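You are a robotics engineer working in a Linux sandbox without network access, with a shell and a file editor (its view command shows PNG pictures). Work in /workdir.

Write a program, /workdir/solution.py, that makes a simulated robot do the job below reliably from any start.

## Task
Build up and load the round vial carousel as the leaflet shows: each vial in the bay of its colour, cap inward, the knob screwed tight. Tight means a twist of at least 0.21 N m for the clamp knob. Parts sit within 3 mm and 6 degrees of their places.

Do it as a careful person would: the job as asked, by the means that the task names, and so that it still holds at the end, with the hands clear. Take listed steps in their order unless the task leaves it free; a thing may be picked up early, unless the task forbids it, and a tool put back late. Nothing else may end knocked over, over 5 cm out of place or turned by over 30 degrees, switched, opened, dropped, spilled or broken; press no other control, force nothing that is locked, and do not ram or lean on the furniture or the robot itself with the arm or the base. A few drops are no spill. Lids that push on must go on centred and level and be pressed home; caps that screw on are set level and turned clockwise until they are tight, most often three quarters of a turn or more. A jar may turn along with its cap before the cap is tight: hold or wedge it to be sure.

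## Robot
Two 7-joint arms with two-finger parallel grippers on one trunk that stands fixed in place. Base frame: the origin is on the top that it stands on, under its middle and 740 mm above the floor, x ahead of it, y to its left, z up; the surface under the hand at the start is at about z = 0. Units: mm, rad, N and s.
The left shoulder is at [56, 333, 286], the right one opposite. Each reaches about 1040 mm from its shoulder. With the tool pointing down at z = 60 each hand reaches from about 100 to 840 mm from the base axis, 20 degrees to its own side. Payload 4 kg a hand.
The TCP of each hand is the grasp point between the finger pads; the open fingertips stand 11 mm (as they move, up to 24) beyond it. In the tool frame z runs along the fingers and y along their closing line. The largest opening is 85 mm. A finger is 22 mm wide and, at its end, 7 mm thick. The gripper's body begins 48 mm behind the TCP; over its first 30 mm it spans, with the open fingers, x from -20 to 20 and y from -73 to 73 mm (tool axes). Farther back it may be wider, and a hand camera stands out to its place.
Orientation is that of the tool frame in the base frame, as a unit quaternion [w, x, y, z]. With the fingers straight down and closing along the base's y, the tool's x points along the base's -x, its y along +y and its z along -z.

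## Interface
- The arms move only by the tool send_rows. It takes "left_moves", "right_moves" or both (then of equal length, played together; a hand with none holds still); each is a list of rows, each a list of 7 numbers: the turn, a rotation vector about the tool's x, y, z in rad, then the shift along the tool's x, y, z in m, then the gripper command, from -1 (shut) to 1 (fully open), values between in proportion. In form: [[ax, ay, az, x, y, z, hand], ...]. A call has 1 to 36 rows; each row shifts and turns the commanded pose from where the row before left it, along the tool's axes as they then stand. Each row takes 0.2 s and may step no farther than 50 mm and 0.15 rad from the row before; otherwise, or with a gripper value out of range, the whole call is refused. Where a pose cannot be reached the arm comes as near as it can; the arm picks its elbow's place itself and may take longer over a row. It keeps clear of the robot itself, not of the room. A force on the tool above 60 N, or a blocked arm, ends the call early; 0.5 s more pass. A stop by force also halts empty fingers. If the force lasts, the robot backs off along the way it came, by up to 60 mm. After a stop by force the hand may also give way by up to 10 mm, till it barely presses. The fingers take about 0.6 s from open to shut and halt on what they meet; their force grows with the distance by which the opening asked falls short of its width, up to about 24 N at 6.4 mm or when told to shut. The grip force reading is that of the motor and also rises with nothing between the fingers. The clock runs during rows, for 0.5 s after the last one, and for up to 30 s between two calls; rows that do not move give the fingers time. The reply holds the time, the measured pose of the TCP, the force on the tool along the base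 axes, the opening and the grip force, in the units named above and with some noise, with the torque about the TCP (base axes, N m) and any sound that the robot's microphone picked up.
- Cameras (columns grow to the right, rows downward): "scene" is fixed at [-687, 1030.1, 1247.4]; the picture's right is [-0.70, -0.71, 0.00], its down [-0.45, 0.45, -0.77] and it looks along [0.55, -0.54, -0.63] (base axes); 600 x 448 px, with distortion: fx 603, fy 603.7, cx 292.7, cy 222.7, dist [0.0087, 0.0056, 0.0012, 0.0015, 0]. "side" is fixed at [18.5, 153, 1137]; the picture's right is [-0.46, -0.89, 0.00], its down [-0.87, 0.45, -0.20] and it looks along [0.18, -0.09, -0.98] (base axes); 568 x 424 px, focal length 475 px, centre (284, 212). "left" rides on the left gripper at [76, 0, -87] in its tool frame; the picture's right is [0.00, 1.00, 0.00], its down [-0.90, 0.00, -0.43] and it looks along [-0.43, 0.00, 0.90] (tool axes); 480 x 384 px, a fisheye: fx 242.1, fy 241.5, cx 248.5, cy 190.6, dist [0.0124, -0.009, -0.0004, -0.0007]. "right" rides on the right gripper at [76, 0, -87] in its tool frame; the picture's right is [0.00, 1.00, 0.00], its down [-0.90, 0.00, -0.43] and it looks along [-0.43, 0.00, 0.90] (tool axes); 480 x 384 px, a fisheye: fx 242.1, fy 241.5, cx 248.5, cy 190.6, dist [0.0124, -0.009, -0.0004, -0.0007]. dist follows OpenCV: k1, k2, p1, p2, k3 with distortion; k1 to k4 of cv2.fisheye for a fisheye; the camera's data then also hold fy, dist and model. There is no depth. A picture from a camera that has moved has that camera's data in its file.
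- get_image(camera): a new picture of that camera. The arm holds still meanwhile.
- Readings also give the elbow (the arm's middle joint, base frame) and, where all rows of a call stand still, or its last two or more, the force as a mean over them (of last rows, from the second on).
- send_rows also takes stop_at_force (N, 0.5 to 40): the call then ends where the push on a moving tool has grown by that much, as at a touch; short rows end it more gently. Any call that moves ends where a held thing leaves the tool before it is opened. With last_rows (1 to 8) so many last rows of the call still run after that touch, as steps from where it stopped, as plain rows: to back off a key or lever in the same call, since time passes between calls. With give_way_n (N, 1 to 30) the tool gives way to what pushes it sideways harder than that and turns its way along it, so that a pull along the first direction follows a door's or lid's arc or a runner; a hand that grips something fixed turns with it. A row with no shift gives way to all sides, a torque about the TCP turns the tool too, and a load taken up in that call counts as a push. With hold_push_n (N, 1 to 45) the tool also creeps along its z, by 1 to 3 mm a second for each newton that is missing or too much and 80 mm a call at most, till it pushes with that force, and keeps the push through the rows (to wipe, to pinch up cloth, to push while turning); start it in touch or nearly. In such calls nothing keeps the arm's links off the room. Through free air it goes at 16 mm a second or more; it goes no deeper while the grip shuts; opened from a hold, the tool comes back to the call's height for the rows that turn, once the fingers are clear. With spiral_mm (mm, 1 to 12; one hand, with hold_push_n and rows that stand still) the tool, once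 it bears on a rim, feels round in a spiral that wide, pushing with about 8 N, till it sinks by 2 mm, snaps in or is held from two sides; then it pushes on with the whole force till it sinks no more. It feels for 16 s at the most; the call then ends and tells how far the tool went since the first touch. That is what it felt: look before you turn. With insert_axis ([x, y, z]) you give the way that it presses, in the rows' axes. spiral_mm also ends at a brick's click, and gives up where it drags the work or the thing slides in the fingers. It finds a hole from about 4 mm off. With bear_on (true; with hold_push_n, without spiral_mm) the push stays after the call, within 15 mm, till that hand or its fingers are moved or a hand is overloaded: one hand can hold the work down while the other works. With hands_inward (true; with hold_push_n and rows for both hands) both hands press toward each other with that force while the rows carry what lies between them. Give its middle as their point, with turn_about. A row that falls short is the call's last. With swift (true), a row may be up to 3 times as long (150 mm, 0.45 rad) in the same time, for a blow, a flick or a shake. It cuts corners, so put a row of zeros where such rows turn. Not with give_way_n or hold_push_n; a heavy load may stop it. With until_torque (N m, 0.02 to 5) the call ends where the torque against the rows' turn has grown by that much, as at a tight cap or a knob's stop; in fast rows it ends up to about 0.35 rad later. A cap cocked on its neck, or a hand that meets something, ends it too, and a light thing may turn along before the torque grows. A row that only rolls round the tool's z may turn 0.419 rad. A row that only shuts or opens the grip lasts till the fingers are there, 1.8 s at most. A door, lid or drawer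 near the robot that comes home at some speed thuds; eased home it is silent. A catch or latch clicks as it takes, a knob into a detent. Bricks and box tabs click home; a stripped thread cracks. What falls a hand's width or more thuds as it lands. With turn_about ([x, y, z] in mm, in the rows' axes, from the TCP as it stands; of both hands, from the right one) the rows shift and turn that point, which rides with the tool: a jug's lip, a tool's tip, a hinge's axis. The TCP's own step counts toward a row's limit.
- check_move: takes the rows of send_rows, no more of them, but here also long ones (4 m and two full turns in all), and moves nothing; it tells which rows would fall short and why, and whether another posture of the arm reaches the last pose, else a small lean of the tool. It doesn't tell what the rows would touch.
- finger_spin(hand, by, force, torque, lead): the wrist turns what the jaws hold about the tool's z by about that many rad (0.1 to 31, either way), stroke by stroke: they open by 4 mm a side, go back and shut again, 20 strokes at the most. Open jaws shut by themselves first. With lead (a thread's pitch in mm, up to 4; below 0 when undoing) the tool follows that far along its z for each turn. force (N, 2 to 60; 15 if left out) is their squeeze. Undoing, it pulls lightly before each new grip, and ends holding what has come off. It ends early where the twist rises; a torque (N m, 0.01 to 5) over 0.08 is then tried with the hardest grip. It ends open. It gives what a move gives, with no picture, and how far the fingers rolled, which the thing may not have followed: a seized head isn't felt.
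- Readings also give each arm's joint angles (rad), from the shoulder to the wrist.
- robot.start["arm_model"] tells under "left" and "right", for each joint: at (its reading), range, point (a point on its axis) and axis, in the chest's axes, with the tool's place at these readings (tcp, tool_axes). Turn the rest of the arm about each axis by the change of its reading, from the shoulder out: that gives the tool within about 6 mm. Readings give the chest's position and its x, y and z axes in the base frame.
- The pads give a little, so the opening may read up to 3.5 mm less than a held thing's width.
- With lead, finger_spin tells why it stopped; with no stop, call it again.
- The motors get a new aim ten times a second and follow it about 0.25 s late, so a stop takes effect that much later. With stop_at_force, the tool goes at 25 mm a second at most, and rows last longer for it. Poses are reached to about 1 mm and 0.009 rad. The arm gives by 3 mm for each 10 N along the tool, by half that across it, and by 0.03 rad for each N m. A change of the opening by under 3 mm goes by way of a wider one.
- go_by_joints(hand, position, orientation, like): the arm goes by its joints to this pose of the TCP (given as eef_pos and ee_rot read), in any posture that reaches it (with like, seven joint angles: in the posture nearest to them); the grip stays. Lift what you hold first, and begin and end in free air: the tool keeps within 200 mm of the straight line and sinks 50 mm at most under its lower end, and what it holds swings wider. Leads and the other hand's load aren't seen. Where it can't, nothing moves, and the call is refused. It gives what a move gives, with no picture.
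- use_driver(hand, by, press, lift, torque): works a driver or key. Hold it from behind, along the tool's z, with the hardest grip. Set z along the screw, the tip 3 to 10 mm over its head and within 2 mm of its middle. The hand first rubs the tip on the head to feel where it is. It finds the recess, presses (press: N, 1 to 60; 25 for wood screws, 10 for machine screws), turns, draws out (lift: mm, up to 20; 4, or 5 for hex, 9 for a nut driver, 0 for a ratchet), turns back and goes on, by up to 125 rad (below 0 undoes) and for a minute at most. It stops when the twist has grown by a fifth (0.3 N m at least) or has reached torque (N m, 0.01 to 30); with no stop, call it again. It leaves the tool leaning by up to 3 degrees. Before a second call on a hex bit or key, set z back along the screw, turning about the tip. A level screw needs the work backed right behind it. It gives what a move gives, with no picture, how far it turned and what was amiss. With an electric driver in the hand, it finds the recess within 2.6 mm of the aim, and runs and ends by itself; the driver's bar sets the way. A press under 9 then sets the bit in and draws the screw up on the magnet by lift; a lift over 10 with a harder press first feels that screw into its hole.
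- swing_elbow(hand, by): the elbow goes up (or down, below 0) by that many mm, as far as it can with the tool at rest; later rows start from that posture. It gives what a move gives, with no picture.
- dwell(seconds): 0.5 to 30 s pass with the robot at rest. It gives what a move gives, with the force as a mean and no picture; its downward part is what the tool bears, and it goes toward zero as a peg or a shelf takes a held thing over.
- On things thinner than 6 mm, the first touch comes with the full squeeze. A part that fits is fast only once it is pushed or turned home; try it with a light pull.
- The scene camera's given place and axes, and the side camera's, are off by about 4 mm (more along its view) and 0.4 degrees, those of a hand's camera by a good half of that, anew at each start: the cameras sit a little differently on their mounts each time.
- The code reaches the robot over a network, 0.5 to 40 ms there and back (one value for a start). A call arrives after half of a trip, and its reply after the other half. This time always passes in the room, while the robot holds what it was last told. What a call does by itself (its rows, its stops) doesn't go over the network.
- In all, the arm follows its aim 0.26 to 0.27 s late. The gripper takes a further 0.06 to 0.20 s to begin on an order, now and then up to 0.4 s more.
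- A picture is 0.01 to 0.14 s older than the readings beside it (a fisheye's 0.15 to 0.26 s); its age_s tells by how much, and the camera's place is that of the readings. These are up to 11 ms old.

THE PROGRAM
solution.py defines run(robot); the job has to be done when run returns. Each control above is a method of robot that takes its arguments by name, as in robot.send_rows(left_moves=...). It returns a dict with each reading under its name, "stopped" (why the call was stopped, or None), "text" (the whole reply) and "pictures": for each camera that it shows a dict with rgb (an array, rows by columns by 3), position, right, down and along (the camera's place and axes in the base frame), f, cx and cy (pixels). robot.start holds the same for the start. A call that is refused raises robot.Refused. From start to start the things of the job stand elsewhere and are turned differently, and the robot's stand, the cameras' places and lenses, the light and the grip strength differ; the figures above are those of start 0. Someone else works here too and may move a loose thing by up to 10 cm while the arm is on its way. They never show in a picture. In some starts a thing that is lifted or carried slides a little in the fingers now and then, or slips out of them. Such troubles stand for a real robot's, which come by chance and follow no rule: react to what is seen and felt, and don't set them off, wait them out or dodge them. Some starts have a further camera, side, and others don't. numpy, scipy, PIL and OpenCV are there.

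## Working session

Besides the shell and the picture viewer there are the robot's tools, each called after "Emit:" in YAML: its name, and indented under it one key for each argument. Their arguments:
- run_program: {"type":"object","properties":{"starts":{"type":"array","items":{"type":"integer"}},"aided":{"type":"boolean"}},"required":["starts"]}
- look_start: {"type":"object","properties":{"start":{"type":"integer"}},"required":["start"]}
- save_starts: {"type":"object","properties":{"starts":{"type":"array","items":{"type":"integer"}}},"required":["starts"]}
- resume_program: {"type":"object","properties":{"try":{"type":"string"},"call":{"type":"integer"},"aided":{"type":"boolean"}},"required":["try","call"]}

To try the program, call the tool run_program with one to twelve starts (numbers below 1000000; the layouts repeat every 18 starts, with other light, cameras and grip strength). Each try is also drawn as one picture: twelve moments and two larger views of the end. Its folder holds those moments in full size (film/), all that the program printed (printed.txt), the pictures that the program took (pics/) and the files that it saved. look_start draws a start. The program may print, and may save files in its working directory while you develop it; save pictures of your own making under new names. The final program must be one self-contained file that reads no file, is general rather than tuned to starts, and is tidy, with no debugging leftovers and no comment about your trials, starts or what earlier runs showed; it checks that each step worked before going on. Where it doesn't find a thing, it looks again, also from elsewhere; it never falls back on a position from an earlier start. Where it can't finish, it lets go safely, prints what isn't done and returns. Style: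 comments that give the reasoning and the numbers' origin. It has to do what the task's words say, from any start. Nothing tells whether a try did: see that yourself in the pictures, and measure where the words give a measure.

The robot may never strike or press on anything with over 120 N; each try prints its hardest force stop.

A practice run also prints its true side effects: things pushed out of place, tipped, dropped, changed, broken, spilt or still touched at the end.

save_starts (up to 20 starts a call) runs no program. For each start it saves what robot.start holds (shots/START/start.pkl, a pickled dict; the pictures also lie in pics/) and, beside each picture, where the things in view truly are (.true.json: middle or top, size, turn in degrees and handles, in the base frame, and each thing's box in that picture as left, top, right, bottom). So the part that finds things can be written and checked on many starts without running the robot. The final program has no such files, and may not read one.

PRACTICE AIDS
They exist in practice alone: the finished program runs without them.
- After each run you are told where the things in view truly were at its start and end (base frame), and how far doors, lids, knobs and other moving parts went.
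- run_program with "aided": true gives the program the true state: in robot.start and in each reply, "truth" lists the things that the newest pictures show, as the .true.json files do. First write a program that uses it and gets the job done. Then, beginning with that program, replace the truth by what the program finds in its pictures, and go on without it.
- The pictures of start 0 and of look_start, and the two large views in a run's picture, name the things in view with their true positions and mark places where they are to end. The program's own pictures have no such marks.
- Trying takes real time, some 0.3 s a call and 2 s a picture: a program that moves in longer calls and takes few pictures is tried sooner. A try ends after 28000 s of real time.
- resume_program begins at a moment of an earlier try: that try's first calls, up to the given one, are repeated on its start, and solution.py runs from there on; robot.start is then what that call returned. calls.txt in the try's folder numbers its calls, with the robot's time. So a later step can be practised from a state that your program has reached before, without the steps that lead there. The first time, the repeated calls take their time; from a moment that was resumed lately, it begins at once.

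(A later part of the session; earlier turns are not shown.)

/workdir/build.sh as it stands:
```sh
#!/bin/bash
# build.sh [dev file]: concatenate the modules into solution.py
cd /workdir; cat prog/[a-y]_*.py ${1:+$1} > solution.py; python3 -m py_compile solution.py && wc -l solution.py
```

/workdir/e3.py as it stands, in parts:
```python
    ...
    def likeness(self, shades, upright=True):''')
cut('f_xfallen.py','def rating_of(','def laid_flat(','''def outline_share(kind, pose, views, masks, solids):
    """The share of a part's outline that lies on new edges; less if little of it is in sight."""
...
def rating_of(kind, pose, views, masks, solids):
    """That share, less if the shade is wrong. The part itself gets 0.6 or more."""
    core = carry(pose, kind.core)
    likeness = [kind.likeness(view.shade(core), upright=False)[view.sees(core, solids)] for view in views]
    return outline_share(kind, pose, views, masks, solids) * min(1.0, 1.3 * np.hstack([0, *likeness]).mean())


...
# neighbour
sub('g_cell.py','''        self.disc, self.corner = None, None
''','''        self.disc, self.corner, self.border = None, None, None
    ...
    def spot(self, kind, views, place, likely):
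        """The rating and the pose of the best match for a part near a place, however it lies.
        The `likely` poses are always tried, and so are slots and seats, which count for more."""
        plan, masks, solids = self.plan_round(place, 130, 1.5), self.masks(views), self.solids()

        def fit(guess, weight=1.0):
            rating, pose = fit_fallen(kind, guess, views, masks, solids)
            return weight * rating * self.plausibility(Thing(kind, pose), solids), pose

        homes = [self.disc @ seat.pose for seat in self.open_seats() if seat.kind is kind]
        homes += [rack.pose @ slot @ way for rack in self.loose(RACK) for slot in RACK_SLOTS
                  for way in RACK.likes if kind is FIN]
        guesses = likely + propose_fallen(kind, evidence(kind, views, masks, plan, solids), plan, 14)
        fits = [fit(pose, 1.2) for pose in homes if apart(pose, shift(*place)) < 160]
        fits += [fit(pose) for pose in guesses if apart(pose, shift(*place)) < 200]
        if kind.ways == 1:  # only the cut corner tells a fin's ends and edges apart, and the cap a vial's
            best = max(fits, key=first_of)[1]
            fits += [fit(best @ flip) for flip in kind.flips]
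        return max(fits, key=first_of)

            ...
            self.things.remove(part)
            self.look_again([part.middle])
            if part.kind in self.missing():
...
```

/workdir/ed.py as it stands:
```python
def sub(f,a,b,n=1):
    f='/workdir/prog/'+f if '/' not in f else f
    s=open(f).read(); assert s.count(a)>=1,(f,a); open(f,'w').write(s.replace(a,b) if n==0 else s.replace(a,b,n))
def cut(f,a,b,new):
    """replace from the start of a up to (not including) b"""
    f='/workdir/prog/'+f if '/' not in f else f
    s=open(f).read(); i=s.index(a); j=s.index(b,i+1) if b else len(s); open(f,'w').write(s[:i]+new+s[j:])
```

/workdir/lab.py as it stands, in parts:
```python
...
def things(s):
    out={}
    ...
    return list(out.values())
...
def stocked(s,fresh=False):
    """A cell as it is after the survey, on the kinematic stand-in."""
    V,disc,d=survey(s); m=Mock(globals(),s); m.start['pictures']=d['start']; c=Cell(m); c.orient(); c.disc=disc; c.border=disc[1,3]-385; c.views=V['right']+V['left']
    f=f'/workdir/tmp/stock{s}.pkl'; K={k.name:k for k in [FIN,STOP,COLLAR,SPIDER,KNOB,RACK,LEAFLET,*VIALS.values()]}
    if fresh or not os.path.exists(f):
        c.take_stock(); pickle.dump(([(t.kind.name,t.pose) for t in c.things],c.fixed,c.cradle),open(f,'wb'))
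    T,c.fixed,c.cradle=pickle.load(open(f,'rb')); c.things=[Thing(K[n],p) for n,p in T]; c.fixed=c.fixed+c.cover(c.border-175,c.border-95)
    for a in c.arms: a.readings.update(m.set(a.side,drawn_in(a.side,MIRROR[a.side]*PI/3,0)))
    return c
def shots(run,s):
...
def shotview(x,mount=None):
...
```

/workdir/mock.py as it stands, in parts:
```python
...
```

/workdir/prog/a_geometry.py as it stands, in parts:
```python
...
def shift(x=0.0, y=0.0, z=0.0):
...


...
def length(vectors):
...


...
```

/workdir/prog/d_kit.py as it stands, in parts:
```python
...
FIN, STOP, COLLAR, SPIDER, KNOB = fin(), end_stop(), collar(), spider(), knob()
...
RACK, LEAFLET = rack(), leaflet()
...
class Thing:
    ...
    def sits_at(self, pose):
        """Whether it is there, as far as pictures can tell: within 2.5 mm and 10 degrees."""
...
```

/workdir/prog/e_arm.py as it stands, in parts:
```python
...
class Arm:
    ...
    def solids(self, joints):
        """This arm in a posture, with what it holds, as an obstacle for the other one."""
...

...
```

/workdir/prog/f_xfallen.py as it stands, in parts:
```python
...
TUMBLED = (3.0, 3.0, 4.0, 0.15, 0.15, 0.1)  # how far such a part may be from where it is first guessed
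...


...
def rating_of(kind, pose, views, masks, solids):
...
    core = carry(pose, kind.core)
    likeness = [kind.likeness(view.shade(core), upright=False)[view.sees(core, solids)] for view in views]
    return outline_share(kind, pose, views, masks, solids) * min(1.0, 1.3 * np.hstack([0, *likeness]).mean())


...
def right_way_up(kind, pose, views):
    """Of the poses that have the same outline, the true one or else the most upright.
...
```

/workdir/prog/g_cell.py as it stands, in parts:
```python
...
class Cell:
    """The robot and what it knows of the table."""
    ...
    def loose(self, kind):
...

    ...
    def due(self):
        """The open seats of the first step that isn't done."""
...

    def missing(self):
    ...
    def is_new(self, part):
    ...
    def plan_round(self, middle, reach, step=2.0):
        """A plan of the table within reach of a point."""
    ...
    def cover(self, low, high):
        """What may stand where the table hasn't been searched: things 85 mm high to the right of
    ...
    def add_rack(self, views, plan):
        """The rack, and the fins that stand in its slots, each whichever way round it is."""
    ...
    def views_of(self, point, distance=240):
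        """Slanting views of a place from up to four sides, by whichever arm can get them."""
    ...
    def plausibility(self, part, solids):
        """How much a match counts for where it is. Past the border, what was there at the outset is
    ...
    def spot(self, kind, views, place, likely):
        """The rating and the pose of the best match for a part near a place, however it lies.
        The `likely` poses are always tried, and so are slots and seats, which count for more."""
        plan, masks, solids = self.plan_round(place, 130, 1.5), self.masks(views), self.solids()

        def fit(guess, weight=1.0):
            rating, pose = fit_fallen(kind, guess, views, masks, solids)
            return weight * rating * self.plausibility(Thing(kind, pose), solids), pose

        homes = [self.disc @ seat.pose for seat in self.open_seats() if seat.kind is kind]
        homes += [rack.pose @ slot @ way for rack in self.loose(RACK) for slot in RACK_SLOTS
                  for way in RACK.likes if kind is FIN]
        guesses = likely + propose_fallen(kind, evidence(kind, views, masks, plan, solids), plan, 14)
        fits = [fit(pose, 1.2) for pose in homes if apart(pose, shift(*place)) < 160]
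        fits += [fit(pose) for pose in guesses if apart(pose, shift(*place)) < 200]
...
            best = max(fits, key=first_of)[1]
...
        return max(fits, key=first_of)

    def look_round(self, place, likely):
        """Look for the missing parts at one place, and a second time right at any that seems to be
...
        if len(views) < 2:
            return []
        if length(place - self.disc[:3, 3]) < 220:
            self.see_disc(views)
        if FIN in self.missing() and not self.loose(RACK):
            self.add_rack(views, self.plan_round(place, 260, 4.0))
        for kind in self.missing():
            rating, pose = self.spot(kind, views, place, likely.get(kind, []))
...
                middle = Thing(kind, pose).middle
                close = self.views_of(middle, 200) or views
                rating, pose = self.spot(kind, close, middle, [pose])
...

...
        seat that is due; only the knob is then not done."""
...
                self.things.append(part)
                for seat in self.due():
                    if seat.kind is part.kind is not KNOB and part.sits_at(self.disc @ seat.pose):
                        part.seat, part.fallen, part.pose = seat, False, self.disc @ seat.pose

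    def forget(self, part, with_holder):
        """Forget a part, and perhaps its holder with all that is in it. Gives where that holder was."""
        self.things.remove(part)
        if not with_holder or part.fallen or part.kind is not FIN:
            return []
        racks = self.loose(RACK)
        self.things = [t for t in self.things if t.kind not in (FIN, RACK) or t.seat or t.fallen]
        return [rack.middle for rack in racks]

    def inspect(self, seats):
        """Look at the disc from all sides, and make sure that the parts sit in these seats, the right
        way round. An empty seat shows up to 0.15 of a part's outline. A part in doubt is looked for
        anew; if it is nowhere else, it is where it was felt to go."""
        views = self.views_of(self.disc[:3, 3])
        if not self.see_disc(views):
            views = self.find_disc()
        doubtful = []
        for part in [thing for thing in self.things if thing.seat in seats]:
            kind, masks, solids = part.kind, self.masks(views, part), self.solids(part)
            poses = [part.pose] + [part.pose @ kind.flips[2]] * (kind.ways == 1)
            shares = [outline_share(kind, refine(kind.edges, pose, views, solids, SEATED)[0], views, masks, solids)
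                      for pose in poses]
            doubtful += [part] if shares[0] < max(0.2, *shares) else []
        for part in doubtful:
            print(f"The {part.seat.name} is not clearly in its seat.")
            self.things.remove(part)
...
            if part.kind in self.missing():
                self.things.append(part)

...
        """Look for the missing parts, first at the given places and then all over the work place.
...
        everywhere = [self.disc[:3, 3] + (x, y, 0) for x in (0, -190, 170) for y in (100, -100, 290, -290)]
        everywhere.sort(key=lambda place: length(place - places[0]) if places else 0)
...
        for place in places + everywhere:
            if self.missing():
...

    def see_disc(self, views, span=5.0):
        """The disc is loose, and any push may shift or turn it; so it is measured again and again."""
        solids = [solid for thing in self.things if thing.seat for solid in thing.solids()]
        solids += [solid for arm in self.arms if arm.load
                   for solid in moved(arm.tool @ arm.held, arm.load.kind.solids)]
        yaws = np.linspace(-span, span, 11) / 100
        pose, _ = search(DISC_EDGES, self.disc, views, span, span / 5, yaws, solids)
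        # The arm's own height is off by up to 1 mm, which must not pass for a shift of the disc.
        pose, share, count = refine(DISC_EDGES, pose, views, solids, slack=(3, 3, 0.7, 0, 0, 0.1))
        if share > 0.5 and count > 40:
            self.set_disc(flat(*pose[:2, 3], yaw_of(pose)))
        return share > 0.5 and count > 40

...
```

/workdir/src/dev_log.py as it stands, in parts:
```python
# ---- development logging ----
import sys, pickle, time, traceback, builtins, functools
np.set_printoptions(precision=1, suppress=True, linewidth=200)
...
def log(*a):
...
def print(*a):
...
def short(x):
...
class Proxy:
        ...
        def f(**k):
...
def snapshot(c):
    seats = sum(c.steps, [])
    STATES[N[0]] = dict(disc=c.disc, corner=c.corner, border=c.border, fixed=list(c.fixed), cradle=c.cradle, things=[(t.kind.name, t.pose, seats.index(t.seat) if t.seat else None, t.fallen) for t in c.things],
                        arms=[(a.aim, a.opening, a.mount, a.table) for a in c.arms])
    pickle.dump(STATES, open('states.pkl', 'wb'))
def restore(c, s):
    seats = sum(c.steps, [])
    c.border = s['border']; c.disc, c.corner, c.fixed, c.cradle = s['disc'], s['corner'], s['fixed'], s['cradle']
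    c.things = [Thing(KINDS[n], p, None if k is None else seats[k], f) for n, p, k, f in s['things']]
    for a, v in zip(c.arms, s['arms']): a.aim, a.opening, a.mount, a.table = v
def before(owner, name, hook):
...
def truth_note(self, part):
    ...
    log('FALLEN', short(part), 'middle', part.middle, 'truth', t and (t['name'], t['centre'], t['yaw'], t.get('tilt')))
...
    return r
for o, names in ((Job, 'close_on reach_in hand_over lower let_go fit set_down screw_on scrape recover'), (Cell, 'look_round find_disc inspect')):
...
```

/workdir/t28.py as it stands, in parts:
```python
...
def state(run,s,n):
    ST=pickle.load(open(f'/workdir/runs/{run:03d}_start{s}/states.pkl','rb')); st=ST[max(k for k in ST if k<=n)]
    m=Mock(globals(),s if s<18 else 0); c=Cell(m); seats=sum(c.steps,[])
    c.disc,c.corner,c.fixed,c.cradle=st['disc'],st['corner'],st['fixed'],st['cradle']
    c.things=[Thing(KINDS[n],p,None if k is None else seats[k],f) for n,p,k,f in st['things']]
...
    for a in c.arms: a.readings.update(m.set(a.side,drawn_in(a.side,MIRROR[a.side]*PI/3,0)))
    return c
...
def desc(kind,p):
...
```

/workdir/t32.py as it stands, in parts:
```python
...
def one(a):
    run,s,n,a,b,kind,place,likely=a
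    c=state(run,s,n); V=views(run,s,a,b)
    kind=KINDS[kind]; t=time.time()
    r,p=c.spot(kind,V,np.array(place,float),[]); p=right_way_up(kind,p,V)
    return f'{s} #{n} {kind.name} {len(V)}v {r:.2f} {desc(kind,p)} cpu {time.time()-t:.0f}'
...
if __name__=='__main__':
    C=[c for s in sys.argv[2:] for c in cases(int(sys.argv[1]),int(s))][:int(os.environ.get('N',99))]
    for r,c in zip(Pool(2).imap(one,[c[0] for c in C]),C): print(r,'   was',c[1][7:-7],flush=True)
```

```bash
cd /workdir; export OMP_NUM_THREADS=1 OPENBLAS_NUM_THREADS=1; cat > e5.py <<'E'
from ed import *
sub('f_xfallen.py','''FOUND = 0.5  # the least rating that counts as found
''','''FOUND = 0.58   # a match that rates this high is the part itself
LIKELY = 0.47  # other things, such as the leaflet's print, rate up to this
''')
sub('f_xfallen.py','''    """That share, less if the shade is wrong. The part itself gets 0.6 or more."""''','''    """That share, less if the shade is wrong."""''')
sub('g_cell.py','''        if kind.ways == 1:  # only the cut corner tells a fin's ends and edges apart, and the cap a vial's
            best = max(fits, key=first_of)[1]
            fits += [fit(best @ flip) for flip in kind.flips]
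''','''        # A long part's outline changes little when it is shifted along its length or turned over.
        for changes in ([shift(6), shift(-6)], kind.flips * (kind.ways == 1)):
            best = max(fits, key=first_of)[1]
            fits += [fit(best @ change) for change in changes]
''')
cut('g_cell.py','    def look_round(','    def forget(','''    def look_round(self, place, likely):
        """Look for the missing parts at one place, and a second time right at any that seems to be
        there. Gives what it found, as (rating, part)."""
        views, matches = self.views_of(place), []
        if len(views) < 2:
            return []
        if length(place - self.disc[:3, 3]) < 220:
            self.see_disc(views)
        if FIN in self.missing() and not self.loose(RACK):
            self.add_rack(views, self.plan_round(place, 260, 4.0))
        for kind in self.missing():
            rating, pose = self.spot(kind, views, place, likely.get(kind, []))
            if rating > 0.85 * LIKELY:
                middle = Thing(kind, pose).middle
                close = self.views_of(middle, 200) or views
                rating, pose = self.spot(kind, close, middle, [pose])
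                matches.append((rating, Thing(kind, right_way_up(kind, pose, close), fallen=True)))
        return matches

    def accept(self, matches, least):
        """Take the best matches for the missing parts. A part may also have fallen right into a
        seat that is due; only the knob is then not done."""
        for rating, part in sorted(matches, key=first_of, reverse=True):
            if rating > least and part.kind in self.missing() and self.is_new(part):
                self.things.append(part)
                for seat in self.due():
                    if seat.kind is part.kind is not KNOB and part.sits_at(self.disc @ seat.pose):
                        part.seat, part.fallen, part.pose = seat, False, self.disc @ seat.pose

''')
cut('g_cell.py','    def look_again(','    def see_disc(','''    def look_again(self, places, likely=None, least=LIKELY):
        """Look for the missing parts, first at the given places and then all over the work place.
        `likely` gives, for a kind, the poses that its part may have. A match that is not sure, but
        rates over `least`, is taken only when there is no better one anywhere."""
        everywhere = [self.disc[:3, 3] + (x, y, 0) for x in (0, -190, 170) for y in (100, -100, 290, -290)]
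        everywhere.sort(key=lambda place: length(place - places[0]) if places else 0)
        matches = []
        for place in places + everywhere:
            if self.missing():
                matches += self.look_round(place * (1, 1, 0), likely or {})
                self.accept(matches, FOUND)
        self.accept(matches, least)

''')
sub('g_cell.py','self.look_again([part.middle])','self.look_again([part.middle], least=FOUND)')
sub('/workdir/src/dev_log.py',"before(Cell, 'add_fallen', truth_note)","""_accept = Cell.accept
def accept(self, *a):
    n = len(self.things); _accept(self, *a)
    for part in self.things[n:]: truth_note(self, part)
Cell.accept = accept
_share = outline_share
def outline_share(kind, pose, *a):
    r = _share(kind, pose, *a)
    if sys._getframe(1).f_code.co_name != 'rating_of': log('  INSPECT', kind.name, short(pose), f'{r:.2f}')
    return r""")
sub('/workdir/src/dev_log.py','import pickle, time,','import sys, pickle, time,')
sub('/workdir/src/dev_log.py','dict(disc=c.disc, corner=c.corner,','dict(disc=c.disc, corner=c.corner, border=c.border,')
sub('/workdir/src/dev_log.py',"c.disc, c.corner, c.fixed, c.cradle = s['disc'],","c.border = s['border']; c.disc, c.corner, c.fixed, c.cradle = s['disc'],")
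sub('/workdir/t28.py',"    for a in c.arms: a.readings","""    c.border=st.get('border',c.disc[1,3]-385); S=shots(run,s); first=min(ST); c.views=[]
    for a,v in zip(c.arms,st['arms']): a.mount,a.table=v[2:]
    for k in sorted(S)[:14]:
        if k<=first:
            a=c.arms[S[k]['side']=='left']; c.views.append(shotview({**S[k],'table':a.table},a.mount))
    for a in c.arms: a.readings""")
sub('/workdir/t32.py',"c.border=c.disc[1,3]-385; V=views(run,s,a,b); S=shots(run,s); c.views=[shotview(S[k]) for k in sorted(S)[:14]]","V=views(run,s,a,b)")
sub('/workdir/t32.py',"[:44]","[:int(os.environ.get('N',99))]")
sub('/workdir/lab.py',"c.disc=disc; c.views","c.disc=disc; c.border=disc[1,3]-385; c.views")
sub('/workdir/lab.py',"c.things=[Thing(K[n],p) for n,p in T]","c.things=[Thing(K[n],p) for n,p in T]; c.fixed=c.fixed+c.cover(c.border-175,c.border-95)")
E
python3 e5.py && ./build.sh src/dev_log.py && N=14 python3 t32.py 20 3 12 5
```

```text
2389 solution.py
3 #456 end stop 4v 0.75 [74.2 83.9  5.7] yaw -166 tilt 90 cpu 7    was  end stop = (0.76 [  78.1   67.9    5.7 -166.1]~90)
3 #456 end stop 4v 0.58 [73.2 83.9  5.7] yaw -166 tilt 90 cpu 7    was  end stop = (0.70 [  77.1   67.9    5.7 -166.3]~90)
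3 #732 knob 3v 0.79 [ 181.3 -378.6   11. ] yaw -141 tilt 0 cpu 6    was  knob = (0.75 [ 181.  -378.6   20.4 -159.6]~179)
3 #732 knob 3v 0.83 [ 181.4 -378.6   11. ] yaw 175 tilt 0 cpu 6    was  knob = (0.92 [ 181.4 -378.6   21.  -170.7]~180)
3 #765 knob 3v 0.88 [ 181.2 -378.5   11. ] yaw 40 tilt 0 cpu 7    was  knob = (0.99 [ 181.2 -378.6   21.  -162.3]~180)
3 #765 knob 3v 0.81 [ 181.2 -378.6   11. ] yaw 25 tilt 0 cpu 6    was  knob = (0.90 [ 181.2 -378.6   21.  -170.1]~180)
3 #897 knob 4v 0.61 [434.3  37.7  37.7] yaw -127 tilt 141 cpu 8    was  knob = (0.64 [ 439.1   42.7   29.1 -143.9]~39)
3 #897 knob 4v 0.56 [433.8  38.3  37.8] yaw -111 tilt 141 cpu 8    was  knob = (0.66 [ 438.9   43.2   29.3 -145.3]~39)
3 #1028 knob 4v 0.63 [352.6  59.6  63. ] yaw 55 tilt 1 cpu 8    was  knob = (0.61 [352.6  59.4  51.8  51.2]~1)
3 #1028 knob 4v 0.63 [352.7  59.9  62.5] yaw 150 tilt 0 cpu 8    was  knob = (0.69 [352.6  60.   51.7  52.2])
12 #445 end stop 4v 0.76 [184.4 450.9  16.5] yaw -87 tilt 0 cpu 7    was  end stop = (0.85 [184.4 450.8   0.   92.7])
12 #445 end stop 4v 0.75 [184.6 451.2  16.5] yaw -87 tilt 0 cpu 7    was  end stop = (0.83 [184.6 451.2  -0.   93. ])
5 #116 fin 4v 0.78 [452.2 315.6  31. ] yaw -119 tilt 0 cpu 14    was  fin = (0.65 [452.3 315.7  48.   61.5]~180) 
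5 #116 fin 4v 0.70 [448.9 309.6  31. ] yaw -119 tilt 0 cpu 15    was  fin = (0.92 [452.3 315.8  48.   61.2]~180) 
```

```bash
cd /workdir; export OMP_NUM_THREADS=1 OPENBLAS_NUM_THREADS=1; cat > t33.py <<'E'
from t28 import *
import lab
c=state(20,5,116); V=views(20,5,129,140); f=lab.fit_fallen
def g(kind,pose,*a):
    r=f(kind,pose,*a); 
    if r[0]>0.4: print(desc(kind,pose),'->',round(r[0],2),desc(kind,r[1]),c.plausibility(Thing(kind,r[1]),c.solids()))
    return r
lab.fit_fallen=g
print(c.spot(FIN,V,np.array([452.3,315.7,0]),[])[0])
E
python3 t33.py
```

```text
[442.3 317.7  33. ] yaw -116 tilt 150 -> 0.45 [445.  317.1  31. ] yaw -119 tilt 156 1.0
[460.3 308.7  27. ] yaw 58 tilt 150 -> 0.49 [457.8 310.9  31.6] yaw 61 tilt 155 1.0
[448.3 317.7  27. ] yaw -122 tilt 165 -> 0.45 [448.5 319.5  30.6] yaw -119 tilt 163 1.0
[445.3 311.7  33. ] yaw 66 tilt 150 -> 0.45 [448.6 319.6  30.6] yaw 61 tilt 163 1.0
[448.3 302.7  33. ] yaw 63 tilt 150 -> 0.64 [446.4 305.1  31. ] yaw 61 tilt 180 1.0
[449.3 310.3  31. ] yaw 61 tilt 180 -> 0.68 [449.  309.8  31. ] yaw 61 tilt 180 1.0
[443.5 299.8  31. ] yaw 61 tilt 180 -> 0.65 [444.5 301.6  31. ] yaw 61 tilt 180 1.0
[449.  309.8  31. ] yaw 61 tilt 0 -> 0.64 [448.7 309.3  31. ] yaw 61 tilt 0 1.05
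[449.  309.8  31. ] yaw -119 tilt 0 -> 0.67 [448.9 309.6  31. ] yaw -119 tilt 0 1.05
[449.  309.8  31. ] yaw -119 tilt 180 -> 0.68 [449.  309.9  31. ] yaw -119 tilt 180 1.0
0.6984352
```

```bash
cd /workdir; export OMP_NUM_THREADS=1 OPENBLAS_NUM_THREADS=1; python3 - <<'E'
from ed import *
sub('g_cell.py','([shift(6), shift(-6)], kind.flips','([shift(x) for x in (-15, -10, -5, 5, 10, 15)], kind.flips')
E
python3 t33.py | tail -5; ./build.sh src/dev_log.py; timeout 500 python3 t9.py 0 1 15 17 12 3
```

```text
[453.6 318.2  31. ] yaw 61 tilt 180 -> 0.77 [452.3 315.8  31. ] yaw 61 tilt 180 1.0
[452.3 315.8  31. ] yaw 61 tilt 0 -> 0.72 [452.1 315.4  31. ] yaw 61 tilt 0 1.05
[452.3 315.8  31. ] yaw -119 tilt 0 -> 0.83 [452.2 315.6  31. ] yaw -119 tilt 0 1.05
[452.3 315.8  31. ] yaw -119 tilt 180 -> 0.77 [452.3 315.9  31. ] yaw -119 tilt 180 1.0
0.8714023
2389 solution.py
0: 21 fiL fiL <3 dev70 z173> fiL fiL fiL fiR0.2 fiR0.2 fiR0.2 enR enR enL0.4(2.1) <3 dev79 z179> enR0.4(2.4) piL(1.6) puL teL(1.3) <3 dev70 z169> orL coL spR knR brace7 [ 63. 125.] t 100
1: 21 fiL <3 dev70 z173> fiL fiL fiL fiL fiR0.2 fiR fiR0.2 enR enR enL enR0.4(2.9) teR(1.3) <3 dev70 z169> orL(1.3) puL(1.4) piL coL spL knL brace8 [  63. -125.] t 85
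15: 21 fiL fiL fiL fiL <3 dev70 z173> fiL fiL0.2 fiL0.2 fiL0.4 enL enL0.2 enR0.2 enL0.6(1.6) orL(1.3) teL <3 dev70 z169> puL(1.3) piL0.2 coR0.2 spR knR brace12 [ 63. 125.] t 76
17: 21 fiL fiL fiL fiL <3 dev70 z173> fiL fiR fiR fiR0.2 enR enR enR enL0.2 teL(1.3) <3 dev70 z169> orL piL(1.4) puL coR0.2 spR knR brace8 [ 62. 126.] t 76
12: 21 fiL fiL fiL fiL fiL fiL fiL0.2 fiL0.2 enL enL enL enL0.5(3.4) >table[388. 122.   0.   0.] w12 enL0.4 teL(1.2) <3 dev70 z169> orL(1.5) piL0.2(2.1) <3 dev70 z171> puR0.2 >table[ 293.  113.   12. -104.] w30 puL coL spL knL0.6(1.9) >table[388. 147.   0.   0.] w31.5 knL brace8 [ -63. -125.] t 83
3: 21 fiL fiL <3 dev70 z173> fiL fiL fiL fiL fiR0.2 fiR0.2 enL enR0.4 enL0.8(5.0) <5 dev73 z169> >table[213. -52.   0.   0.] w12 enL enL0.5(3.5) >table[213. -52.   0.  90.] w52 enL puL(1.3) piL teL(1.3) orL coL spL knL0.6(1.7) >table[238. -52.   0.   0.] w31.5 knL brace8 [  63. -125.] t 89
```

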